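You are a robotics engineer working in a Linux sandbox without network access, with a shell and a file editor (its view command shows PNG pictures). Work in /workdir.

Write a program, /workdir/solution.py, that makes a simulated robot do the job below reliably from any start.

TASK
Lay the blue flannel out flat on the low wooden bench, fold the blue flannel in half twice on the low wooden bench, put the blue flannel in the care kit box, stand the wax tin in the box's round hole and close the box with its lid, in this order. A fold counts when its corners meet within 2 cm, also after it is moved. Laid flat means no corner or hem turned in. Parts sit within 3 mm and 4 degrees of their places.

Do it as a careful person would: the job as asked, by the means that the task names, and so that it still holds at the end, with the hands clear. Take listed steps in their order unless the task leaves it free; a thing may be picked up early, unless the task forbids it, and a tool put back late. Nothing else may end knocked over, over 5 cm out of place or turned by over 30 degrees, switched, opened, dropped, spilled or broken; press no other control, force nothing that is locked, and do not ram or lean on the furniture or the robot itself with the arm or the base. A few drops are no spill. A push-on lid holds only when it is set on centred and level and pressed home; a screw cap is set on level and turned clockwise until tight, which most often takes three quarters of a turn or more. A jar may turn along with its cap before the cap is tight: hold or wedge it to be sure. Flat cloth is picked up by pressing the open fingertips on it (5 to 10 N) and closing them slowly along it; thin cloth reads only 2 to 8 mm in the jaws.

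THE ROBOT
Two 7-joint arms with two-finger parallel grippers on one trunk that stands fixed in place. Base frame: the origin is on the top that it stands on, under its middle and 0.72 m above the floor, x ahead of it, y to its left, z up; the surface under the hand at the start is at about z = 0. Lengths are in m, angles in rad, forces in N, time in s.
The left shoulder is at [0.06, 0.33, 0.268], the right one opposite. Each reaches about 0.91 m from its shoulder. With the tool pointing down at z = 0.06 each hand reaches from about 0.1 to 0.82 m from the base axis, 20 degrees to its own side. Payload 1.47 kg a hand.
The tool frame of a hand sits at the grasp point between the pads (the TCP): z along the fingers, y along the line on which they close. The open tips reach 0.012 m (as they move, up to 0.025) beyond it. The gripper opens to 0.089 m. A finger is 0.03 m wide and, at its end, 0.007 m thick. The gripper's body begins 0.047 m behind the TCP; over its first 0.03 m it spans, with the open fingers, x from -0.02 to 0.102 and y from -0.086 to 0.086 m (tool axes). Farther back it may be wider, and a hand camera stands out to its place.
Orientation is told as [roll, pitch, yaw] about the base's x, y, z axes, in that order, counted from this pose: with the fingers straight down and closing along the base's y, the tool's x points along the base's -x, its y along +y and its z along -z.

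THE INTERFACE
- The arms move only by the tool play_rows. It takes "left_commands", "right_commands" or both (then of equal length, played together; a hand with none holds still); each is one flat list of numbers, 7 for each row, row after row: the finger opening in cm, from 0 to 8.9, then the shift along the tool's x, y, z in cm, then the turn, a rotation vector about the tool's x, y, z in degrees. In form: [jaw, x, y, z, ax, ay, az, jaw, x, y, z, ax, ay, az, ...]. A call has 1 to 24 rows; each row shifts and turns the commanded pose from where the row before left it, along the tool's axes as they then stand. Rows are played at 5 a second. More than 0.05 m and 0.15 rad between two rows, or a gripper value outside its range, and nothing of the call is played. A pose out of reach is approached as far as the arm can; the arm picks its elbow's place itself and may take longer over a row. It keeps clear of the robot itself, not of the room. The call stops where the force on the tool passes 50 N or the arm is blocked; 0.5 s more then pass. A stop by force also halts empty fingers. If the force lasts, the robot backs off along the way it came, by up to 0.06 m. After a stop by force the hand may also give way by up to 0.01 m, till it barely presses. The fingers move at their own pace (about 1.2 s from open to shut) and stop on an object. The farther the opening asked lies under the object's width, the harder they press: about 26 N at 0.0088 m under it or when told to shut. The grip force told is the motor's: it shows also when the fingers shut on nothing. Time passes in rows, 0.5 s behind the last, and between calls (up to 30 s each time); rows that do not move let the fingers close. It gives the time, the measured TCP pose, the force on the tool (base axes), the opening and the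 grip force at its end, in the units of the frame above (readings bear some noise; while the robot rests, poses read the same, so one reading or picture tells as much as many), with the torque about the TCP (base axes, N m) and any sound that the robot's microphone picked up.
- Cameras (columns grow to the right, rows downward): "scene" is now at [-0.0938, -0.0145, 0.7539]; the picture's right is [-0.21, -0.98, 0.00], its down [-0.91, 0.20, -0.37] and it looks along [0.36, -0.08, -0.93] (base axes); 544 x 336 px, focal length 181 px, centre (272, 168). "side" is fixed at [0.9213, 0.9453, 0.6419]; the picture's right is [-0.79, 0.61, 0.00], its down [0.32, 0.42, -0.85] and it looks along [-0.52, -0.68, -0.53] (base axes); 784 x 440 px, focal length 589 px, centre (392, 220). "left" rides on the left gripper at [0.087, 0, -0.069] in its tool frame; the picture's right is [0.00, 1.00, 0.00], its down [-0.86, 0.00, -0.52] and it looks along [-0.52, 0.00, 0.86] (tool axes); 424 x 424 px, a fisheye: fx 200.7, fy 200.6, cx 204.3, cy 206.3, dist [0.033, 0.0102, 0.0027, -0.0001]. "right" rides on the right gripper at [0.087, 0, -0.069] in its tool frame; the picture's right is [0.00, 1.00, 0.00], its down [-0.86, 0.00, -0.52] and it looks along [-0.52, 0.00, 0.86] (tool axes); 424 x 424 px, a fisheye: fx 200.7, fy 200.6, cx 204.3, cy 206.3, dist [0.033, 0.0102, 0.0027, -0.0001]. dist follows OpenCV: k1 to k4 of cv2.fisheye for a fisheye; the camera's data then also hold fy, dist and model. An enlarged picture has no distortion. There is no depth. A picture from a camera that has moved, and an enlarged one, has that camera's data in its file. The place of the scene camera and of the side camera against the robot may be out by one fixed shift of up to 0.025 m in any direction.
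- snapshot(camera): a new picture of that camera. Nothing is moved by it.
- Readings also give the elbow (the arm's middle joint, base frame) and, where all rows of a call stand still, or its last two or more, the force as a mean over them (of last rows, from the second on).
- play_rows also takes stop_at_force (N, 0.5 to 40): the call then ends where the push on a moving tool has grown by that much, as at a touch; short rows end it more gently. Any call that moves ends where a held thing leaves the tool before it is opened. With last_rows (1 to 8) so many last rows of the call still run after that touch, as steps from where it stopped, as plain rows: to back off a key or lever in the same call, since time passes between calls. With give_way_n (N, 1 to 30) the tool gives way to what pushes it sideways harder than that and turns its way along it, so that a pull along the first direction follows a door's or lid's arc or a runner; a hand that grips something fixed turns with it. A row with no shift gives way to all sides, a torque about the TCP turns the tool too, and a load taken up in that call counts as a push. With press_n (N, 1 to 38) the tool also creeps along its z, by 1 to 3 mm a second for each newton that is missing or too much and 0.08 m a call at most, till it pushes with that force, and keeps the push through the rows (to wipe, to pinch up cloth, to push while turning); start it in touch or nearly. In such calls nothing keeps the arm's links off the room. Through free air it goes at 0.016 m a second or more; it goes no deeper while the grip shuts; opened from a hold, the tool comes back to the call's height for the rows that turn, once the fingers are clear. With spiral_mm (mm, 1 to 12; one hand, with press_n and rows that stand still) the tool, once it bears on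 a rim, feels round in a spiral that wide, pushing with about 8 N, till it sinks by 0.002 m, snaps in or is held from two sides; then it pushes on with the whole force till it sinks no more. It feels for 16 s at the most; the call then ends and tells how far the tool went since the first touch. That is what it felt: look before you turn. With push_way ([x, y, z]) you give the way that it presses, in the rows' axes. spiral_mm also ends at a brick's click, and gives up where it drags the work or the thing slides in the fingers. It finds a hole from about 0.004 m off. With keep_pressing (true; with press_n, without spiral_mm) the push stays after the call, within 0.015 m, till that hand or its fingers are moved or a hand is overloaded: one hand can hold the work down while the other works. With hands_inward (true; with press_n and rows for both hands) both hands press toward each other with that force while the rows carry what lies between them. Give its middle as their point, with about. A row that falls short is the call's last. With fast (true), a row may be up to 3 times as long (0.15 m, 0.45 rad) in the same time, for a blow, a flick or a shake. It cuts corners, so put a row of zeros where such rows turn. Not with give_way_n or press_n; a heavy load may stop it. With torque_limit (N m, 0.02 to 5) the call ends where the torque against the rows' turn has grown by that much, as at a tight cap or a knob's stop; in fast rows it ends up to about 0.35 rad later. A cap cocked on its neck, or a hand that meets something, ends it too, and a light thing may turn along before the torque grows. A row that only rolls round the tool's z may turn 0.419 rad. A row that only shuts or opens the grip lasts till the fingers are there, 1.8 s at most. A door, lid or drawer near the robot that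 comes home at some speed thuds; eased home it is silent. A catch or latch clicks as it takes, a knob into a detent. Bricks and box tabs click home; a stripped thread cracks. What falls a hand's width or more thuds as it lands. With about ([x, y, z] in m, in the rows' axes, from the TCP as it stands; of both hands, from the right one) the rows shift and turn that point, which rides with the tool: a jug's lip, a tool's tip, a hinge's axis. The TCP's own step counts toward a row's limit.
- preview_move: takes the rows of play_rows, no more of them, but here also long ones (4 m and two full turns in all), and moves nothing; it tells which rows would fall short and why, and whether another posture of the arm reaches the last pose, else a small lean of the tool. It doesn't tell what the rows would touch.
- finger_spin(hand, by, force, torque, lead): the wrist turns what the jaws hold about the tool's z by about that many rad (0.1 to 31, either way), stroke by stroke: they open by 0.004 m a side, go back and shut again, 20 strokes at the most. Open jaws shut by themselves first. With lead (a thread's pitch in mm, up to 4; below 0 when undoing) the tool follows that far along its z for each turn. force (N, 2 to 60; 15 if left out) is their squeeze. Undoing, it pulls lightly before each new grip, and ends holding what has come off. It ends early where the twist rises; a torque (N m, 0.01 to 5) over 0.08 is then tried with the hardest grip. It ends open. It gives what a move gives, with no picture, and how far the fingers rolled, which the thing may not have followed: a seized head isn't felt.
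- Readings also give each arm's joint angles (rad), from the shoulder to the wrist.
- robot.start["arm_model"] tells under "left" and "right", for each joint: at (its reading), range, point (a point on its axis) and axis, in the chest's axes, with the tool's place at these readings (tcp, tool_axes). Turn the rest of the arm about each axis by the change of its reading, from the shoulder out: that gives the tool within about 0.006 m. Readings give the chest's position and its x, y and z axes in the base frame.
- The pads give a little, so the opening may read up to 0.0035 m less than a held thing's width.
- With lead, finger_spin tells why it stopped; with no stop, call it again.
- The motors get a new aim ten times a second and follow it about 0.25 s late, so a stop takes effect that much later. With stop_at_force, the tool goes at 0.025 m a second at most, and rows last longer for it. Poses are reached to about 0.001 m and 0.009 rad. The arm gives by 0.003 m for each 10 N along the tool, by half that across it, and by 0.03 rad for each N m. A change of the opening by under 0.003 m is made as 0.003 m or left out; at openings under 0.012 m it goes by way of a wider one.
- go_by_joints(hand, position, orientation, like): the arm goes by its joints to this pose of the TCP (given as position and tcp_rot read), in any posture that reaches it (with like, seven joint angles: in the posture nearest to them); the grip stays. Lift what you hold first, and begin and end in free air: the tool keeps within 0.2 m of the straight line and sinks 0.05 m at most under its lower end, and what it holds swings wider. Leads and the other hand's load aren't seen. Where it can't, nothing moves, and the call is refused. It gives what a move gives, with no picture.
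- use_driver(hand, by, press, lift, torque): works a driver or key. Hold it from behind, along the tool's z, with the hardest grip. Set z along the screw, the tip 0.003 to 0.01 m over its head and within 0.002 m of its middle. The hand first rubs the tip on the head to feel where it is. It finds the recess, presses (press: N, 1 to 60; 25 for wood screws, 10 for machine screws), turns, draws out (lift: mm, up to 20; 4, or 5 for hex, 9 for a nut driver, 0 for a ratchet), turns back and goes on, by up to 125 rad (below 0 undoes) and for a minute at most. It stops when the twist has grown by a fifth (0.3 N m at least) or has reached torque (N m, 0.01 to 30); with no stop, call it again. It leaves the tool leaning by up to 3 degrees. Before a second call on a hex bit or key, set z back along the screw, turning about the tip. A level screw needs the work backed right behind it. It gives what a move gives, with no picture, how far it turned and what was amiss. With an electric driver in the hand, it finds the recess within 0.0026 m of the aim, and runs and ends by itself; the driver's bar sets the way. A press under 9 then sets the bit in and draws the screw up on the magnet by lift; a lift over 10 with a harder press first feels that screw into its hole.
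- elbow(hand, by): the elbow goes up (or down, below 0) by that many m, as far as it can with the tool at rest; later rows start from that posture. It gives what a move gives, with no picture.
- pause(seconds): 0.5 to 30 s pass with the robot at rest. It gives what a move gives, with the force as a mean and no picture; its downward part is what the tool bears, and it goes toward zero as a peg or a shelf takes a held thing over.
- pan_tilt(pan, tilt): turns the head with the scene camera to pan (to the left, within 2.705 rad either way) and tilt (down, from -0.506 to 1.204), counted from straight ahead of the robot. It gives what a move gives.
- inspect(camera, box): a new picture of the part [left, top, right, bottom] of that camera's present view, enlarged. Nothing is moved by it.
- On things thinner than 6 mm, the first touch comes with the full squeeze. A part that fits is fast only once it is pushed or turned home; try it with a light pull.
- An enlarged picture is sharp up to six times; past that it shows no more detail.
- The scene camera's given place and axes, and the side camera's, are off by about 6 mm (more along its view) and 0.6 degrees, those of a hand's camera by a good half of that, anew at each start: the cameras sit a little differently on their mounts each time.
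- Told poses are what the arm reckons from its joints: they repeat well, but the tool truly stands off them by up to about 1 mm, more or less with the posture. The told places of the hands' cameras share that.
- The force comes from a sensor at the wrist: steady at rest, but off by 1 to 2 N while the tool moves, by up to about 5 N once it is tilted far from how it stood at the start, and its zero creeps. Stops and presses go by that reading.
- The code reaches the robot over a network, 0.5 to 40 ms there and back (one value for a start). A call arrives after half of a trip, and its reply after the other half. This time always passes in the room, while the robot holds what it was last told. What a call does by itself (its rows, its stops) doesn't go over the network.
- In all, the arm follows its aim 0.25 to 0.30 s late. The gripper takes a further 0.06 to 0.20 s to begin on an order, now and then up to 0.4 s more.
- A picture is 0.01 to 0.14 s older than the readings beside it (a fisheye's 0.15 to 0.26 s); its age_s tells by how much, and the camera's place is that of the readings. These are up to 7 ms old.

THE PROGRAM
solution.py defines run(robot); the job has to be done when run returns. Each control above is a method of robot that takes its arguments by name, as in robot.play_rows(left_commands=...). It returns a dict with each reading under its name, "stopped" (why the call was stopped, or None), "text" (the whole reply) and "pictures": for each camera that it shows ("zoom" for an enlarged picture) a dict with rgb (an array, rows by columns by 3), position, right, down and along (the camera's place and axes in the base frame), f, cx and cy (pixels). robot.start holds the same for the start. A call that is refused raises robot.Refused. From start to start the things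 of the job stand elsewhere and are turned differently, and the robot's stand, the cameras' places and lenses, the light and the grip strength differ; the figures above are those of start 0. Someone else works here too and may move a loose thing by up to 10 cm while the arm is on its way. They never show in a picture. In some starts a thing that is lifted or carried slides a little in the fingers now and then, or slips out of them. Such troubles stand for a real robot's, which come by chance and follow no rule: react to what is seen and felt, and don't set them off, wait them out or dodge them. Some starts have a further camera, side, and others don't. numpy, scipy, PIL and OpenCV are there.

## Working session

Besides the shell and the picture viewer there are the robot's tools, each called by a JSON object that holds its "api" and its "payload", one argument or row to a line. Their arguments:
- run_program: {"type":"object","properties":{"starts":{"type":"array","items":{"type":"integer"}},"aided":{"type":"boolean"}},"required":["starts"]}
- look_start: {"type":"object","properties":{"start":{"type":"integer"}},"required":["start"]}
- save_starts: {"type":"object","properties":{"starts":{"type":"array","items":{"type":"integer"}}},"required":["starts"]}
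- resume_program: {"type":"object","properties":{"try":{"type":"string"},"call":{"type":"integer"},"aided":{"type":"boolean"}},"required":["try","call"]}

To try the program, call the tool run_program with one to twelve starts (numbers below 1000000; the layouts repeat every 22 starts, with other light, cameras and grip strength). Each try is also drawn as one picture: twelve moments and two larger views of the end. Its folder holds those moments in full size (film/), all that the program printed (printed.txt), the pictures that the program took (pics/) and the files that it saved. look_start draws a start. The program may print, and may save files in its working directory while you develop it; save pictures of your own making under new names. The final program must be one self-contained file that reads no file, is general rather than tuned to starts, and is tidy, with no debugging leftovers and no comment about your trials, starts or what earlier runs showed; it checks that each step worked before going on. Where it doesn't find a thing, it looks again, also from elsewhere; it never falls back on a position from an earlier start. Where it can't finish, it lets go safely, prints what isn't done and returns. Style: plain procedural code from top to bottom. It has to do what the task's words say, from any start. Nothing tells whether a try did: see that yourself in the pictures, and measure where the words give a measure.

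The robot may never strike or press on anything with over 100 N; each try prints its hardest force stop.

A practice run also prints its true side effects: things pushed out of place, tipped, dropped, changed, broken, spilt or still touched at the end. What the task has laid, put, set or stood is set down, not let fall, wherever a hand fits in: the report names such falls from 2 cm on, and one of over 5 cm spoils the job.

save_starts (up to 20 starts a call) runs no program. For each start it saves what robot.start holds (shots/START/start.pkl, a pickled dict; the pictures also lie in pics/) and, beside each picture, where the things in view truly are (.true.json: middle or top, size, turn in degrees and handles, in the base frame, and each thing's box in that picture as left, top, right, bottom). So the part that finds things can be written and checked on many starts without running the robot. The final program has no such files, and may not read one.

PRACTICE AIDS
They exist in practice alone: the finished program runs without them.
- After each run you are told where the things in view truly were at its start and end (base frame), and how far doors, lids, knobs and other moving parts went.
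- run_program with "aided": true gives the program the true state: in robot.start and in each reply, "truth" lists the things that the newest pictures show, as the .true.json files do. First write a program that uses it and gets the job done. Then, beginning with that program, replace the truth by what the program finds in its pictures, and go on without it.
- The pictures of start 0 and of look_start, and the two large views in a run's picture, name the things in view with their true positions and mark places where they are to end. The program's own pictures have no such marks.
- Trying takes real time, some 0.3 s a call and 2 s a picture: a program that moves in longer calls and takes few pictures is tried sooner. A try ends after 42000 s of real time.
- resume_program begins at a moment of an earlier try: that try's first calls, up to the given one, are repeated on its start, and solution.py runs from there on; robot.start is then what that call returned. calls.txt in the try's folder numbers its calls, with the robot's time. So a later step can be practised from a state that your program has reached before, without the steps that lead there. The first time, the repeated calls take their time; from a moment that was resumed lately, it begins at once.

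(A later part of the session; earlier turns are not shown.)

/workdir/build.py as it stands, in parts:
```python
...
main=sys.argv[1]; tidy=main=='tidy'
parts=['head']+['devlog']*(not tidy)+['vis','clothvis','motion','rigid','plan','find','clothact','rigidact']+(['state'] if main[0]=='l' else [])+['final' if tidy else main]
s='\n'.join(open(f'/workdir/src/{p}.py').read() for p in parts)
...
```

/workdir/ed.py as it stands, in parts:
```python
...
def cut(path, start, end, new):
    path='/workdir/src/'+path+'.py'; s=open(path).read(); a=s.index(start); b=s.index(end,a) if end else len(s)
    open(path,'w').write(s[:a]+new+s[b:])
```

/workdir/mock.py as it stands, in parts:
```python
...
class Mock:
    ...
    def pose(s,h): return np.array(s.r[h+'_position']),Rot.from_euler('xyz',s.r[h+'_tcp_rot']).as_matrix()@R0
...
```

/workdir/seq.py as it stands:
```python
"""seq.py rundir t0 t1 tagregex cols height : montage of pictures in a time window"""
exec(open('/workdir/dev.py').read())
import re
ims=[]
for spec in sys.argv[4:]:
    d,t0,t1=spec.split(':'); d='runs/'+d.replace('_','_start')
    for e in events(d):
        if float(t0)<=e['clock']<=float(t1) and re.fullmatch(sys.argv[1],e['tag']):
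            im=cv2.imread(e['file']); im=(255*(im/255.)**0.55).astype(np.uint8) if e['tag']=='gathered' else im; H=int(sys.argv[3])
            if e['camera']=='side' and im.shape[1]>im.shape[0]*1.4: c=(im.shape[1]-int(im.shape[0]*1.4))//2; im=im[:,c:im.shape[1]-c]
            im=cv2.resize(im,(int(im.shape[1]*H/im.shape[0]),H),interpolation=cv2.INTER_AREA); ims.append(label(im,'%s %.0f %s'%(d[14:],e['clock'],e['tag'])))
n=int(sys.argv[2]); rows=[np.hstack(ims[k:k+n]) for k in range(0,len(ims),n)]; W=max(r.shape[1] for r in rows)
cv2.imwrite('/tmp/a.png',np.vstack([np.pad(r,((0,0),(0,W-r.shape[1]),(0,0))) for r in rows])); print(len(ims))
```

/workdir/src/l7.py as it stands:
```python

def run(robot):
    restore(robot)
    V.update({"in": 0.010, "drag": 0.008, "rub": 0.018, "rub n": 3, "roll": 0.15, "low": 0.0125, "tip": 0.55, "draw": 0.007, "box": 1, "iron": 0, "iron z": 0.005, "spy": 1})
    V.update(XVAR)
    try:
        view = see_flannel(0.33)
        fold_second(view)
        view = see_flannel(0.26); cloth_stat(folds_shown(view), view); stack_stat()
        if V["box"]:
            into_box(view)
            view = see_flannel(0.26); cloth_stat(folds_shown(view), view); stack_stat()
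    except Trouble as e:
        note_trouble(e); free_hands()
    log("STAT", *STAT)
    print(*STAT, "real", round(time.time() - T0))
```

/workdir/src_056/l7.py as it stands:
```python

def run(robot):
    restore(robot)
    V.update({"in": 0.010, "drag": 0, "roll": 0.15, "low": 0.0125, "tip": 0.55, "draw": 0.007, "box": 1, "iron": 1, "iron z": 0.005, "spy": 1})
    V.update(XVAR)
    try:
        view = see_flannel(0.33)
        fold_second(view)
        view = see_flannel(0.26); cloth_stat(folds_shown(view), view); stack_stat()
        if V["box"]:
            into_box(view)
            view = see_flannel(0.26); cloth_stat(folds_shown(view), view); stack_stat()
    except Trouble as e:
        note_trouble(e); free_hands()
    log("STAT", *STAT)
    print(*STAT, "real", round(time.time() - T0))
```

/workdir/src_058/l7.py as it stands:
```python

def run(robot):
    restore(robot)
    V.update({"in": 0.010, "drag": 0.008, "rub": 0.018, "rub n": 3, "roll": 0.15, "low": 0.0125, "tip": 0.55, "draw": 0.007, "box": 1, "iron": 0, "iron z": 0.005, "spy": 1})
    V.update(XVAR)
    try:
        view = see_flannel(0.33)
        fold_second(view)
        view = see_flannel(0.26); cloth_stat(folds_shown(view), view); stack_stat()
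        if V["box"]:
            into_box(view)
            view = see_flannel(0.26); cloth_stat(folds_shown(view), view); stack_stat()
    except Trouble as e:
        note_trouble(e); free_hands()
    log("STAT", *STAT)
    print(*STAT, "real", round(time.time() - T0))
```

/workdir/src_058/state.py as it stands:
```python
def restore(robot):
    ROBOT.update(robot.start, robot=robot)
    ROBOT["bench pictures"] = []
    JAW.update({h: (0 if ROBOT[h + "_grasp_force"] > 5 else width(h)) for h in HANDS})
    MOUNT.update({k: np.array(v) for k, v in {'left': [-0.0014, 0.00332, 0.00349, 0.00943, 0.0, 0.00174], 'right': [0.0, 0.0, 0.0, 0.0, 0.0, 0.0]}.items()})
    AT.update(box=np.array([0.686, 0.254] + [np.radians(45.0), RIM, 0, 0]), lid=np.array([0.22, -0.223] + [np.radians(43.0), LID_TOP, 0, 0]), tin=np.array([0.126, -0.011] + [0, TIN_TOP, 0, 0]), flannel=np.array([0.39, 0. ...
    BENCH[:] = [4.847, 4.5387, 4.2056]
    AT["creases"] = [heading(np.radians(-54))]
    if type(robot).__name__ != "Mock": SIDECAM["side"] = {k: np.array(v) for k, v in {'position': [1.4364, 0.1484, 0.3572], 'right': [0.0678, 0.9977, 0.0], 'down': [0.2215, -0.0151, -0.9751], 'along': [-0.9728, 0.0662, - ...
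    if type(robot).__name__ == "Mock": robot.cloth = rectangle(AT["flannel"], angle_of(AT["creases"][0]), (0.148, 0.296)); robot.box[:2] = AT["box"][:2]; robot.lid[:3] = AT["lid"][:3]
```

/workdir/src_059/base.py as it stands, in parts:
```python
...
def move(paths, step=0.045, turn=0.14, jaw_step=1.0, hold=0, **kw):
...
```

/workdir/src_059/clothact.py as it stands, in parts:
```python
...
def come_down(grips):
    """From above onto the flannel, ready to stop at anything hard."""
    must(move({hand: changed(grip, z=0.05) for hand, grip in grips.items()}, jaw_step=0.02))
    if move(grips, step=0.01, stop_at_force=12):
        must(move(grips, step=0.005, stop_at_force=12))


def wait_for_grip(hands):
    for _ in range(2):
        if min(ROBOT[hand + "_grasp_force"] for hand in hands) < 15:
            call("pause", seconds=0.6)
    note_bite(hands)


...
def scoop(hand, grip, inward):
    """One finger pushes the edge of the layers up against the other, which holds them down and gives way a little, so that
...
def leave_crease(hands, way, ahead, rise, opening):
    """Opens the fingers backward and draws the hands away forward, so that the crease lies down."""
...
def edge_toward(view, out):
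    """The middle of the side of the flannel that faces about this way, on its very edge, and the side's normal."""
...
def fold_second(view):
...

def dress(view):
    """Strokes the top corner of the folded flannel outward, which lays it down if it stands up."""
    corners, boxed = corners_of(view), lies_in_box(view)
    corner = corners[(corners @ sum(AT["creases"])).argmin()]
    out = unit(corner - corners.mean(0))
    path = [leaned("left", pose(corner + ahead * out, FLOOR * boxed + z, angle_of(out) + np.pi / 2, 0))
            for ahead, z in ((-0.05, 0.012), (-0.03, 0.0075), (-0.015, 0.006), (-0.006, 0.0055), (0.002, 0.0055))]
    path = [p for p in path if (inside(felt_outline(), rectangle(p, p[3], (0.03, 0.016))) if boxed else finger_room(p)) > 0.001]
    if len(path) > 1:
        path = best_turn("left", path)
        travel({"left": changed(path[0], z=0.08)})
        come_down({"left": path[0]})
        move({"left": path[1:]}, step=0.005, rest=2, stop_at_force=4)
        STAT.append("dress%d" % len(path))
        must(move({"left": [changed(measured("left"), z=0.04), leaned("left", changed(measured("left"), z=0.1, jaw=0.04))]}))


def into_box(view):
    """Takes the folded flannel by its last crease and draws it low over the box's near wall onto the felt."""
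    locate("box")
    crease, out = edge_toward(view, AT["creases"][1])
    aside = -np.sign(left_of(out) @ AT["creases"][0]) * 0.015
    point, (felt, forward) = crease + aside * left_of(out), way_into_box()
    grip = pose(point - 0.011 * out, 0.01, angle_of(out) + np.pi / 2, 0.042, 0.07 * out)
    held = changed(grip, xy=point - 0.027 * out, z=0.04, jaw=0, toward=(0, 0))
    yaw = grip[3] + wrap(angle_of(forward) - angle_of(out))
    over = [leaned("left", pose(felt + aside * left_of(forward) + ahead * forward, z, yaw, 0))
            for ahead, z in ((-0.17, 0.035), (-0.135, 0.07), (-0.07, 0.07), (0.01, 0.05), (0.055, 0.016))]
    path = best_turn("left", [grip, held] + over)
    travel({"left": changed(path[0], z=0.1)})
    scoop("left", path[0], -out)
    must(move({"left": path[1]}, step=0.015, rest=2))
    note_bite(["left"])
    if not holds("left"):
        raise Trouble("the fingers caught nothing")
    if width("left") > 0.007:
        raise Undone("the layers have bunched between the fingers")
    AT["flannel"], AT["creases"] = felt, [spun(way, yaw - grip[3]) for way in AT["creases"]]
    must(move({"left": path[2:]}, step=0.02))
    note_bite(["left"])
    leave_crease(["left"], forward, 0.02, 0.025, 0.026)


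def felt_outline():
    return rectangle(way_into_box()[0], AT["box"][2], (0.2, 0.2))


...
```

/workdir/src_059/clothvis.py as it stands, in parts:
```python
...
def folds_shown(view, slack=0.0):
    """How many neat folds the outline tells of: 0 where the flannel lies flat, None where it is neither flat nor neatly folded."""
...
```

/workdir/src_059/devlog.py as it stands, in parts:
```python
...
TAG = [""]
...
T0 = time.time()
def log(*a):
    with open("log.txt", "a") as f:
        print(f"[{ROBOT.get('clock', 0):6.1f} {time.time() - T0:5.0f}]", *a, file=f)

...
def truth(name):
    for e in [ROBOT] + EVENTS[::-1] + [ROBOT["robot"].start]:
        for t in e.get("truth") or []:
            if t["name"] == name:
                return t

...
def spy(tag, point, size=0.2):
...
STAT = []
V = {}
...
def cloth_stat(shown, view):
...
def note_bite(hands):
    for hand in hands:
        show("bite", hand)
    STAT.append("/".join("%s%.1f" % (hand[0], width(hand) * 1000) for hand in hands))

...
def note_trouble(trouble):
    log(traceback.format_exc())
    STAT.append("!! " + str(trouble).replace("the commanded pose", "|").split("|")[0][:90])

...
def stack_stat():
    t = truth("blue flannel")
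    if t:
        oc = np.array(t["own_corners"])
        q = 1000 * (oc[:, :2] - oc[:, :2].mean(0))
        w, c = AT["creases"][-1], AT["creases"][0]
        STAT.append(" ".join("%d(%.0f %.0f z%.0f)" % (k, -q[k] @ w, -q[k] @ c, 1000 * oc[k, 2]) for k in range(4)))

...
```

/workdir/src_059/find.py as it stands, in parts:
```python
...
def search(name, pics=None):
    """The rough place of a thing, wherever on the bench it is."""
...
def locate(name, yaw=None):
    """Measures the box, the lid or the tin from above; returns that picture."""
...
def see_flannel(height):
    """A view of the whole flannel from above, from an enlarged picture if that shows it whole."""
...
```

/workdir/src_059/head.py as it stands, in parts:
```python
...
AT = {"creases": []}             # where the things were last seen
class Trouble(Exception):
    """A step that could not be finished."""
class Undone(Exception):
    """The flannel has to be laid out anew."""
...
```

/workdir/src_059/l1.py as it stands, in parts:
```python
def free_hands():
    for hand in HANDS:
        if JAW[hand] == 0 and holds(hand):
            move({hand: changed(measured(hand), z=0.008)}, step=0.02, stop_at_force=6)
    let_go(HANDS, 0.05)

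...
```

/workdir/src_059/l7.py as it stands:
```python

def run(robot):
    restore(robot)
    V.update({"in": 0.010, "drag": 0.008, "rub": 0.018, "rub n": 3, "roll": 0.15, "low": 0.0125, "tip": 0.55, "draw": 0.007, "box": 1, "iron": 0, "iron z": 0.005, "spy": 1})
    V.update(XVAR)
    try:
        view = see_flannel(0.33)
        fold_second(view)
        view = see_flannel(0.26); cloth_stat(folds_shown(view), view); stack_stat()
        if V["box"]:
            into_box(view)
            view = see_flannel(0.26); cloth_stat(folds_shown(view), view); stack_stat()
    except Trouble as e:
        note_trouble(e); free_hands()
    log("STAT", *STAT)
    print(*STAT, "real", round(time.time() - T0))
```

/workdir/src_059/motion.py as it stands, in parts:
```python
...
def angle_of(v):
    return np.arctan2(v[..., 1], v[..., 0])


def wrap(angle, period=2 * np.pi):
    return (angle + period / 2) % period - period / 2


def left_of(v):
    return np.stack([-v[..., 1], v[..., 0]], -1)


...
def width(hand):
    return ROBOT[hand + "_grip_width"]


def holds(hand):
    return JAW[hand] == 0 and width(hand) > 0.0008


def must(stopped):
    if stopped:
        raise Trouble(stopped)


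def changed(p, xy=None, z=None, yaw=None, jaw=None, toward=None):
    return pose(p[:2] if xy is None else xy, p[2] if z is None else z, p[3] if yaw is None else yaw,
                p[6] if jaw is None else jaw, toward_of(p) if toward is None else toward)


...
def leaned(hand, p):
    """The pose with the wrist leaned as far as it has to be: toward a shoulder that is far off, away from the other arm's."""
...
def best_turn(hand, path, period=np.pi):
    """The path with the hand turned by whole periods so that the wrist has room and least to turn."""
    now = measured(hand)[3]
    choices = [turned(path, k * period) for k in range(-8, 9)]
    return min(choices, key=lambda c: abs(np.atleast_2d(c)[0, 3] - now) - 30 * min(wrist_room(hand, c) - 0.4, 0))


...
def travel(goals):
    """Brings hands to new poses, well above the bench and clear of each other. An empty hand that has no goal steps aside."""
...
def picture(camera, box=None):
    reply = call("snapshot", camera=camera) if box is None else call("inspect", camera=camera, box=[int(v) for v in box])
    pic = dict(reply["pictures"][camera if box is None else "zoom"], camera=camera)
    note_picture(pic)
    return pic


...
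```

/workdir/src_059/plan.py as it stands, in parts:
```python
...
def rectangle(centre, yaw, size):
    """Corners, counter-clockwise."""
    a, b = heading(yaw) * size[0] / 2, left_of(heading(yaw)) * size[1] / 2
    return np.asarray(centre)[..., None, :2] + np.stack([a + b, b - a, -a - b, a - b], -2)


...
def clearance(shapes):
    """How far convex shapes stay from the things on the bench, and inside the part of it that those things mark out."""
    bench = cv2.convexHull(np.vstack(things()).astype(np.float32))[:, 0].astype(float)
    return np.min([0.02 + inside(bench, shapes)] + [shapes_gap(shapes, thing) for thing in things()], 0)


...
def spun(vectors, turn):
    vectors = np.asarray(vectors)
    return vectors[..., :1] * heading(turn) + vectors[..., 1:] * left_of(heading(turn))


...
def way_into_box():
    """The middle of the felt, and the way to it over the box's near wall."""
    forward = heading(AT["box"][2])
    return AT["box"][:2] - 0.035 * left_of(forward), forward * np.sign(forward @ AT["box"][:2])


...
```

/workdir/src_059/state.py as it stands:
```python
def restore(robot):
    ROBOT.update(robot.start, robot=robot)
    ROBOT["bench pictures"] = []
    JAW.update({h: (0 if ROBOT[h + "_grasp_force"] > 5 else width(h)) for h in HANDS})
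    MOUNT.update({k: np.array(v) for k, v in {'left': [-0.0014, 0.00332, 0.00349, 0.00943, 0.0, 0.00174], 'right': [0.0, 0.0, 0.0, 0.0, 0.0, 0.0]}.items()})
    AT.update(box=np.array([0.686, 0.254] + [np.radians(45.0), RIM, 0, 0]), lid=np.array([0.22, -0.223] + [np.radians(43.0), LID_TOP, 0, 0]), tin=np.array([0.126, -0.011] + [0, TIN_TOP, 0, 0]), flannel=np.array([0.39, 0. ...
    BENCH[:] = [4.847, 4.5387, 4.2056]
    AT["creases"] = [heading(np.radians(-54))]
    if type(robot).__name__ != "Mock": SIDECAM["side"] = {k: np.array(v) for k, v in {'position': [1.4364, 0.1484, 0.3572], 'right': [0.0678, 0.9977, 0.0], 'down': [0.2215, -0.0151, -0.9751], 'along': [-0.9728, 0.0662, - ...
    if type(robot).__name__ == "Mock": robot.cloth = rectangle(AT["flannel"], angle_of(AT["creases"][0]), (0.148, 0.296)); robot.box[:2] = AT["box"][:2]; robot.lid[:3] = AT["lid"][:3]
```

```bash
cd /workdir
cat > /tmp/p.py <<'E'
from ed import *
cut('clothact','def into_box','def felt_outline','''def stack_grip(view):
    """The place on the last crease by which the folded flannel is taken, beside its middle toward the heavier side of the
    hems, and the way that the crease faces."""
    crease, out = edge_toward(view, AT["creases"][1])
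    aside = -np.sign(left_of(out) @ AT["creases"][0]) * 0.015
    return crease + aside * left_of(out), out, aside


def draw_stack(point, out, stops, way):
    """Takes the folded flannel by its last crease and draws it through stops (place and height) till the crease faces this way."""
    grip, turn = pose(point - 0.011 * out, 0.01, angle_of(out) + np.pi / 2, 0.042, 0.07 * out), wrap(angle_of(way) - angle_of(out))
    held = changed(grip, xy=point - 0.027 * out, z=0.04, jaw=0, toward=(0, 0))
    path = best_turn("left", [grip, held] + [leaned("left", pose(xy, z, grip[3] + turn, 0)) for xy, z in stops])
    travel({"left": changed(path[0], z=0.1)})
    scoop("left", path[0], -out)
    must(move({"left": path[1]}, step=0.015, rest=2))
    note_bite(["left"])
    if not holds("left"):
        raise Trouble("the fingers caught nothing")
    if width("left") > 0.007:
        raise Undone("the layers have bunched between the fingers")
    AT["flannel"], AT["creases"] = stops[-1][0] - 0.055 * way, [spun(known, turn) for known in AT["creases"]]
    note_moves(path[2:])
    must(move({"left": path[2:]}, step=0.02))
    leave_crease(["left"], way, 0.02, 0.025, 0.026)


def even_out(view):
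    """Lifts the folded flannel by its last crease and draws it along the bench, so that the lowest layer trails out to its length."""
    point, out, _ = stack_grip(view)
    far = next((far for far in (0.1, 0.085, 0.07, 0.055) if clearance(rectangle(point + far * out, angle_of(out), (0.06, 0.17))) > 0), 0.04)
    draw_stack(point, out, [(point + (far - behind) * out, z) for behind, z in ((0.125, V["up"]), (0.085, V["up"]), (0.06, 0.045), (0.02, 0.011))], out)


def into_box(view):
    """Draws the folded flannel low over the box's near wall onto the felt."""
    locate("box")
    (point, out, aside), (felt, forward) = stack_grip(view), way_into_box()
    stops = ((-0.17, 0.035), (-0.135, 0.07), (-0.07, 0.07), (0.01, 0.05), (0.055, 0.016))
    draw_stack(point, out, [(felt + aside * left_of(forward) + ahead * forward, z) for ahead, z in stops], forward)


''')
open('/workdir/src/devlog.py','a').write('''
def note_moves(path):
    if not V.get("steps"): return
    for p in path:
        must(move({"left": p}, step=0.02))
        TAG[0] = "draw"; picture("left", (60, 100, 360, 400))
        STAT.append("\\n    z%.0f w%.1f" % (1000 * p[2], 1000 * width("left"))); stack_stat()
        spy("draw side", np.r_[p[:2] - 0.04 * AT["creases"][-1], 0.03], 0.12)
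    path[:] = path[-1]
''')
open('/workdir/src/l7.py','w').write('''
def run(robot):
    restore(robot)
    V.update({"up": 0.08, "steps": 1, "times": 2})
    V.update(XVAR)
    try:
        view = see_flannel(0.33)
        fold_second(view)
        view = see_flannel(0.26); cloth_stat(folds_shown(view), view); stack_stat()
        for _ in range(V["times"]):
            even_out(view); V["steps"] = 0
            view = see_flannel(0.26); cloth_stat(folds_shown(view), view); stack_stat()
        into_box(view)
        view = see_flannel(0.26); cloth_stat(folds_shown(view), view); stack_stat()
    except (Trouble, Undone) as e:
        note_trouble(e); free_hands()
    log("STAT", *STAT)
    print(*STAT, "real", round(time.time() - T0))
''')
E
PYTHONPATH=. python3 /tmp/p.py && sed -i 's/if type(robot).__name__ == "Mock": robot.cloth/if type(robot).__name__ == "Mock": robot.cloth/' src/state.py && python3 build.py l7 && timeout 200 python3 mock.py 13 2>&1 | tail -22 | cut -c1-200
```

```text
hem l way13 turn-22 tip0.55 l4.0/r4.0 sym-149,-149,147,147 l4.0/r4.0 
 32s s2 a0.25 [148 148 150 150] o0.99 z10: 0(-74 75 z0) 1(74 75 z0) 2(74 -75 z0) 3(-74 -75 z0) l4.0 l4.0 
    z80 w4.0 0(-74 75 z0) 1(74 75 z0) 2(74 -75 z0) 3(-74 -75 z0) 
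    z80 w4.0 0(-74 75 z0) 1(74 75 z0) 2(74 -75 z0) 3(-74 -75 z0) 
    z45 w4.0 0(-74 75 z0) 1(74 75 z0) 2(74 -75 z0) 3(-74 -75 z0) 
    z11 w4.0 0(-74 75 z0) 1(74 75 z0) 2(74 -75 z0) 3(-74 -75 z0) 
 51s s2 a0.25 [148 148 150 150] o0.99 z10: 0(-74 75 z0) 1(74 75 z0) 2(74 -75 z0) 3(-74 -75 z0) l4.0 l4.0 
 67s s2 a0.25 [148 148 150 150] o0.99 z10: 0(-74 75 z0) 1(74 75 z0) 2(74 -75 z0) 3(-74 -75 z0) l4.0 l4.0 
 87s s2 a0.24 [150 150 150 150] o0.99 z10: 0(-75 75 z0) 1(75 75 z0) 2(75 -75 z0) 3(-75 -75 z0) real 6
13 hem l way13 turn-22 tip0.55 l4.0/r4.0 sym-149,-149,147,147 l4.0/r4.0 
 32s s2 a0.25 [148 148 150 150] o0.99 z10: 0(-74 75 z0) 1(74 75 z0) 2(74 -75 z0) 3(-74 -75 z0) l4.0 l4.0 
    z80 w4.0 0(-74 75 z0) 1(74 75 z0) 2(74 -75 z0) 3(-74 -75 z0) 
    z80 w4.0 0(-74 75 z0) 1(74 75 z0) 2(74 -75 z0) 3(-74 -75 z0) 
    z45 w4.0 0(-74 75 z0) 1(74 75 z0) 2(74 -75 z0) 3(-74 -75 z0) 
    z11 w4.0 0(-74 75 z0) 1(74 75 z0) 2(74 -75 z0) 3(-74 -75 z0) 
 51s s2 a0.25 [148 148 150 150] o0.99 z10: 0(-74 75 z0) 1(74 75 z0) 2(74 -75 z0) 3(-74 -75 z0) l4.0 l4.0 
 67s s2 a0.25 [148 148 150 150] o0.99 z10: 0(-74 75 z0) 1(74 75 z0) 2(74 -75 z0) 3(-74 -75 z0) l4.0 l4.0 
 87s s2 a0.24 [150 150 150 150] o0.99 z10: 0(-75 75 z0) 1(75 75 z0) 2(75 -75 z0) 3(-75 -75 z0)
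```

{"api": "resume_program", "payload": {
  "try": "048_start13",
  "call": 145,
  "aided": true
}}

```text
start 13: the program ran to its end; ended at 292 s after 57 calls; force stops 0; side effects: none; picture: runs/060_start13/film.png
truly, at the start (base frame, m): blue flannel middle [0.359, 0.099, 0.017], its own corners [[0.329, 0.005, 0.008], [0.42, 0.082, 0.002], [0.388, 0.195, 0.003], [0.251, 0.062, 0.002]], 28% lying open; low wooden bench top [0.297, 0.17, 0.0], turned 45.0 degrees; care kit box inside top [0.711, 0.23, 0.005], turned 45.0 degrees; red wax tin middle [0.126, -0.011, 0.016], turned 74.0 degrees; maple box lid middle [0.22, -0.223, 0.018], turned 43.0 degrees
truly, at the end (base frame, m): blue flannel middle [0.498, 0.066, 0.004], its own corners [[0.414, 0.125, 0.004], [0.417, 0.117, 0.002], [0.423, 0.127, 0.002], [0.428, 0.129, 0.007]], 27% lying open; low wooden bench top [0.297, 0.17, 0.0], turned 45.0 degrees; care kit box inside top [0.711, 0.23, 0.005], turned 45.0 degrees; red wax tin middle [0.126, -0.011, 0.016], turned 74.0 degrees; maple box lid middle [0.22, -0.223, 0.018], turned 43.0 degrees; care kit box middle [0.686, 0.254, 0.022], turned 45.0 degrees
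hem l way13 turn-22 tip0.55 l4.4/r3.6 sym131,-131,-133,126 l4.4/r3.6 
 249s s2 a0.27 [19] o0.27 z21: 0(6 2 z2) 1(4 -6 z1) 2(-11 5 z3) 3(0 -1 z8) l6.4 l4.0 
    z80 w4.0 0(5 3 z2) 1(5 -6 z1) 2(-8 2 z1) 3(-3 1 z5) 
    z80 w4.0 0(5 2 z2) 1(5 -6 z1) 2(-8 2 z1) 3(-3 1 z5) 
    z45 w4.0 0(5 3 z2) 1(5 -6 z1) 2(-8 3 z1) 3(-3 1 z7) 
    z11 w4.0 0(5 3 z3) 1(5 -6 z2) 2(-4 2 z2) 3(-6 1 z7) 
 275s s2 a0.27 [12] o0.27 z19: 0(5 3 z3) 1(4 -6 z2) 2(-5 2 z2) 3(-3 1 z7) l10.8 l10.0 !! the layers have bunched between the fingers real 2670
```

```bash
cd /workdir && python3 seq.py 'draw side|zoom|flannel' 4 230 060_13:245:300 && python3 - <<'E'
import glob,re,numpy as np,ast
for d in sorted(glob.glob('runs/04[3-9]_start*')+glob.glob('runs/05*_start*')):
    try: t=open(d+'/log.txt').read()
    except Exception: continue
    if 'STAT' not in t: continue
    L=[l for l in t[t.rindex('STAT'):].split('\n') if l.strip()]
    out=[]
    for a,b in zip(L,L[1:]):
        if 'dress' in a:
            f=lambda l:(re.search(r'\[ *(\d+)\]',l)or[0,'?'])[1]+'z'+str(max([int(z) for z in re.findall(r' z(\d+)\)',l)]or[0]))
            out.append(f(a)+'>'+f(b))
    if out: print(d[5:8],*out,end=' | ')
E
```

```text
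8
045 46z5>46z5 | 045 14z5>14z5 | 046 23z5>23z4 16z14>15z12 | 046 19z4>20z3 14z11>14z9 | 046 11z8>10z6 12z12>9z10 | 047 28z7>28z5 | 047 10z9>10z7 | 048 18z10>18z7 | 053 27z7>27z5 | 053 17z7>18z5 | 053 16z6>16z5 | 056 9z8>8z5 | 056 17z7>17z5 | 056 16z8>16z6 | 056 16z8>16z6 | 056 19z8>19z7 | 059 28z9>28z8 | 059 29z10>32z6 16z17>16z13 | 059 13z10>14z7 14z17>10z15 | 059 22z5>22z6 6z12>12z11 | 059 19z14>19z13 15z18>16z19 | 059 77z12>78z9 14z18>14z17 | 059 18z9>18z7 11z12>9z10 | 059 17z8>17z8 16z13>14z13 | 
```

View /tmp/a.png

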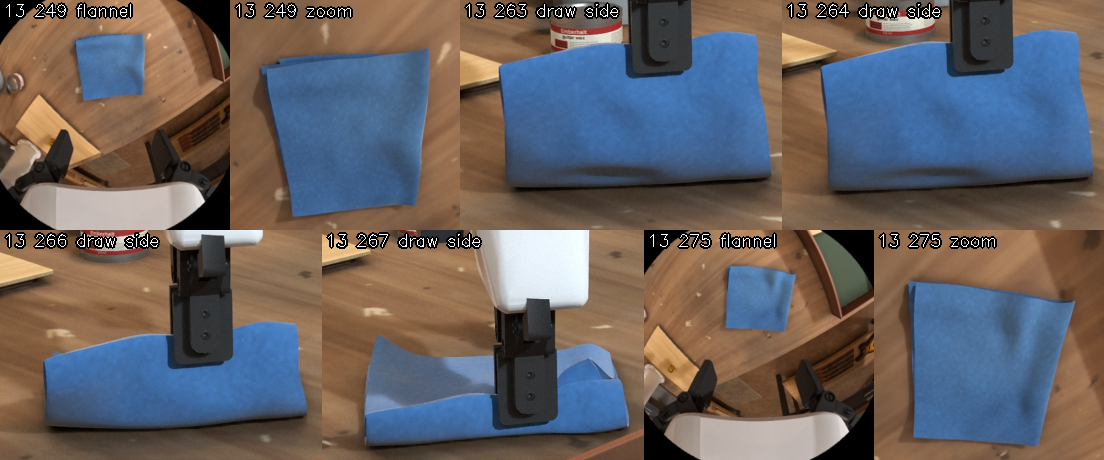

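```bash
cd /workdir && cat > /tmp/p.py <<'E'
from ed import *
cut('clothact','def dress','def stack_grip','')
cut('clothact','def stack_grip','def felt_outline','''def crease_point(view):
    """The place on the last crease by which the folded flannel is carried, the way that the crease faces, and how far to
    the left of its middle that place is."""
    crease, out = edge_toward(view, AT["creases"][1])
    aside = -np.sign(left_of(out) @ AT["creases"][0]) * 0.015
    return crease + aside * left_of(out), out, aside


def lift_crease(p):
    must(move({"left": p}, step=0.015, rest=2))
    note_bite(["left"])
    if not holds("left"):
        raise Trouble("the fingers caught nothing")
    if width("left") > 0.007:
        raise Undone("the layers have bunched between the fingers")


def box_path(aside, yaw, out):
    """The way of a hand that holds the last crease, low over the box's near wall onto the felt."""
    felt, forward = way_into_box()
    return [leaned("left", pose(felt + aside * left_of(forward) + ahead * forward, z, yaw + wrap(angle_of(forward) - angle_of(out)), 0))
            for ahead, z in ((-0.17, 0.035), (-0.135, 0.07), (-0.07, 0.07), (0.01, 0.05), (0.055, 0.016))]


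def even_out(view):
    """Lifts the folded flannel by its last crease and draws it along the bench, so that the lowest layer trails out to its
    full length. The crease is left standing."""
    point, out, aside = crease_point(view)
    far = next((far for far in (0.08, 0.065, 0.05) if clearance(rectangle(point + far * out, angle_of(out), (0.04, 0.17))) > 0), 0.035)
    grip = pose(point - 0.011 * out, 0.01, angle_of(out) + np.pi / 2, 0.042, 0.07 * out)
    path = [grip] + [leaned("left", pose(point + ahead * out, z, grip[3], 0))
                     for ahead, z in ((-0.027, 0.04), (-0.027, 0.08), (far - 0.07, 0.08), (far - 0.035, 0.04), (far, V["land"]), (far - V["back"], V["land"]))]
    path = best_turn("left", path + box_path(aside, grip[3], out))[:len(path)]
    travel({"left": changed(path[0], z=0.1)})
    scoop("left", path[0], -out)
    note_side("scooped")
    lift_crease(path[1])
    AT["flannel"], AT["ridge"] = point + (far - 0.06) * out, (path[-1], out, aside)
    must(move({"left": path[2:]}, step=0.02))
    note_side("landed")
    must(move({"left": changed(path[-1], jaw=0.022)}, rest=2))
    note_side("opened")
    must(move({"left": [changed(path[-1], z=0.035, jaw=0.022), leaned("left", changed(path[-1], z=0.1, jaw=0.022))]}, step=[0.01, 0.04]))
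    note_side("off")


def into_box(view):
    """Pinches the standing crease again and draws the folded flannel into the box."""
    locate("box")
    ridge, out, aside = AT["ridge"]
    grip = changed(ridge, xy=ridge[:2] + V["fore"] * out, jaw=V["open"])
    path = best_turn("left", [grip, changed(ridge, z=0.04)] + box_path(aside, ridge[3], out))
    travel({"left": leaned("left", changed(path[0], z=0.1))})
    come_down({"left": path[0]})
    note_side("astride")
    must(move({"left": changed(path[1], z=ridge[2] + V["rise"])}, jaw_step=0.006, rest=2))
    wait_for_grip(["left"])
    note_side("pinched")
    lift_crease(path[1])
    felt, forward = way_into_box()
    AT["flannel"], AT["creases"] = felt, [spun(way, path[-1, 3] - path[0, 3]) for way in AT["creases"]]
    must(move({"left": path[2:]}, step=0.02))
    leave_crease(["left"], forward, 0.02, 0.025, 0.026)


''')
open('/workdir/src/devlog.py','a').write('''
def note_side(tag):
    if not V.get("steps"): return
    TAG[0] = "draw " + tag; picture("left", (120, 190, 300, 370))
    t = truth("blue flannel")
    STAT.append("\\n    %s w%.1f top%.0f" % (tag, 1000 * width("left"), 1000 * t["top_z"])); stack_stat()
''')
open('/workdir/src/l7.py','w').write('''
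def run(robot):
    restore(robot)
    V.update({"land": 0.006, "back": 0.003, "steps": 1, "fore": 0.004, "open": 0.034, "rise": 0.002})
    V.update(XVAR)
    try:
        view = see_flannel(0.33)
        fold_second(view)
        view = see_flannel(0.26); cloth_stat(folds_shown(view), view); stack_stat()
        even_out(view)
        view = see_flannel(0.26); cloth_stat(folds_shown(view), view); stack_stat()
        into_box(view)
        view = see_flannel(0.26); cloth_stat(folds_shown(view), view); stack_stat()
    except (Trouble, Undone) as e:
        note_trouble(e); free_hands()
    log("STAT", *STAT)
    print(*STAT, "real", round(time.time() - T0))
''')
E
PYTHONPATH=. python3 /tmp/p.py && python3 build.py l7 && timeout 200 python3 mock.py 13 2>&1 | head -12 | cut -c1-200
```

```text
hem l way13 turn-22 tip0.55 l4.0/r4.0 sym-149,-149,147,147 l4.0/r4.0 
 32s s2 a0.25 [148 148 150 150] o0.99 z10: 0(-74 75 z0) 1(74 75 z0) 2(74 -75 z0) 3(-74 -75 z0) l4.0 
    scooped w4.0 top10 0(-74 75 z0) 1(74 75 z0) 2(74 -75 z0) 3(-74 -75 z0) l4.0 
    landed w4.0 top10 0(-74 75 z0) 1(74 75 z0) 2(74 -75 z0) 3(-74 -75 z0) 
    opened w22.0 top10 0(-74 75 z0) 1(74 75 z0) 2(74 -75 z0) 3(-74 -75 z0) 
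    off w22.0 top10 0(-74 75 z0) 1(74 75 z0) 2(74 -75 z0) 3(-74 -75 z0) 
 48s s2 a0.25 [148 148 150 150] o0.99 z10: 0(-74 75 z0) 1(74 75 z0) 2(74 -75 z0) 3(-74 -75 z0) 
    astride w34.0 top10 0(-74 75 z0) 1(74 75 z0) 2(74 -75 z0) 3(-74 -75 z0) l4.0 
    pinched w4.0 top10 0(-74 75 z0) 1(74 75 z0) 2(74 -75 z0) 3(-74 -75 z0) l4.0 
 67s s2 a0.24 [150 150 150 150] o0.99 z10: 0(-75 75 z0) 1(75 75 z0) 2(75 -75 z0) 3(-75 -75 z0) real 5
13 hem l way13 turn-22 tip0.55 l4.0/r4.0 sym-149,-149,147,147 l4.0/r4.0 
 32s s2 a0.25 [148 148 150 150] o0.99 z10: 0(-74 75 z0) 1(74 75 z0) 2(74 -75 z0) 3(-74 -75 z0) l4.0 
```

```bash
cd /workdir && ls && wc -l src/*.py && cat src/l7.py && cat build.py
```

```text
build.py
bz.py
cfeat.py
cfit.py
corners028.pkl
cornerset.py
cornv.py
cpair.py
cs.py
curl.py
cview.py
cz.py
dev.py
dog.py
ed.py
f1data.py
f2acc.py
f2cent.py
f2data.py
f2err.py
flatf.py
folderr.py
foldf.py
g1.py
g2.py
g3.py
gath.py
geo.py
gripv.py
heapv.py
inhand.py
j.py
lab.sh
lay.py
lidh.py
m.py
mkresume.py
mock.py
ov.py
pairf.py
phase.py
pics
pr.py
raw.py
runs
second.py
seq.py
shear.py
shearq.py
shots
sides.py
solution.py
src
src_027
src_028
src_029
src_032
src_033
src_037
src_038
src_039
src_040
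src_043
src_044
src_045
src_046
src_048
src_053
src_056
src_058
src_059
st.sh
start0
strokez.py
t_fold.py
takev.py
teasev.py
ten.py
tentd.py
tinf.py
tinh.py
tinq.py
tinv.py
tipd.py
tipe.py
tipf.py
tipg.py
tools_ov.py
topq.py
tops.py
topv.py
v
zoomg.py
    90 src/base.py
   727 src/clothact.py
   197 src/clothvis.py
   167 src/devlog.py
    45 src/e1.py
    30 src/e2.py
   108 src/e3.py
    20 src/e4.py
   155 src/e5.py
    92 src/e6.py
    24 src/e7.py
    85 src/e8.py
    99 src/e9.py
    40 src/final.py
   135 src/find.py
    37 src/head.py
    28 src/l1.py
    44 src/l2.py
    34 src/l3.py
    86 src/l4.py
    73 src/l5.py
    56 src/l6.py
    17 src/l7.py
   313 src/motion.py
   150 src/plan.py
   213 src/rigid.py
   168 src/rigidact.py
    10 src/state.py
   125 src/vis.py
  3368 total

def run(robot):
    restore(robot)
    V.update({"land": 0.006, "back": 0.003, "steps": 1, "fore": 0.004, "open": 0.034, "rise": 0.002})
    V.update(XVAR)
    try:
        view = see_flannel(0.33)
        fold_second(view)
        view = see_flannel(0.26); cloth_stat(folds_shown(view), view); stack_stat()
        even_out(view)
        view = see_flannel(0.26); cloth_stat(folds_shown(view), view); stack_stat()
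        into_box(view)
        view = see_flannel(0.26); cloth_stat(folds_shown(view), view); stack_stat()
    except (Trouble, Undone) as e:
        note_trouble(e); free_hands()
    log("STAT", *STAT)
    print(*STAT, "real", round(time.time() - T0))
"""build.py MAIN [PATIENCE] -> solution.py with the development logs; build.py tidy -> without them."""
import sys,ast,os,re
main=sys.argv[1]; tidy=main=='tidy'
parts=['head']+['devlog']*(not tidy)+['vis','clothvis','motion','rigid','plan','find','clothact','rigidact']+(['state'] if main[0]=='l' else [])+['final' if tidy else main]
s='\n'.join(open(f'/workdir/src/{p}.py').read() for p in parts)
if len(sys.argv)>2: s=s.replace('PATIENCE = 1200','PATIENCE = '+sys.argv[2])
s=s.replace('XVAR',os.environ.get('VAR','{}'))
if tidy:
    dev=r'(log|spy|show|check|note_\w+|cloth_stat|stack_stat|STAT\.append)\(|TAG\[0\] ='
    s=''.join(l for l in s.splitlines(True) if not re.match(r'\s*(if [^\n]*: )?(%s)'%dev,l))
    out=[]; L=s.splitlines(True)
    for i,l in enumerate(L):
        m=re.match(r'(\s*)(except .*) as (\w+):\n',l)
        if m:
            body=''
            for n in L[i+1:]:
                if n.strip() and len(n)-len(n.lstrip())<=len(m[1]): break
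                body+=n
            if not re.search(r'\b%s\b'%m[3],body): l=m[1]+m[2]+':\n'
        out.append(l)
    s=re.sub(r'\n{4,}','\n\n\n',''.join(out))
    s=re.sub(r'([^\n])\n\n(# -----)',r'\1\n\n\n\2',s)
ast.parse(s); open('/workdir/solution.py','w').write(s)
```

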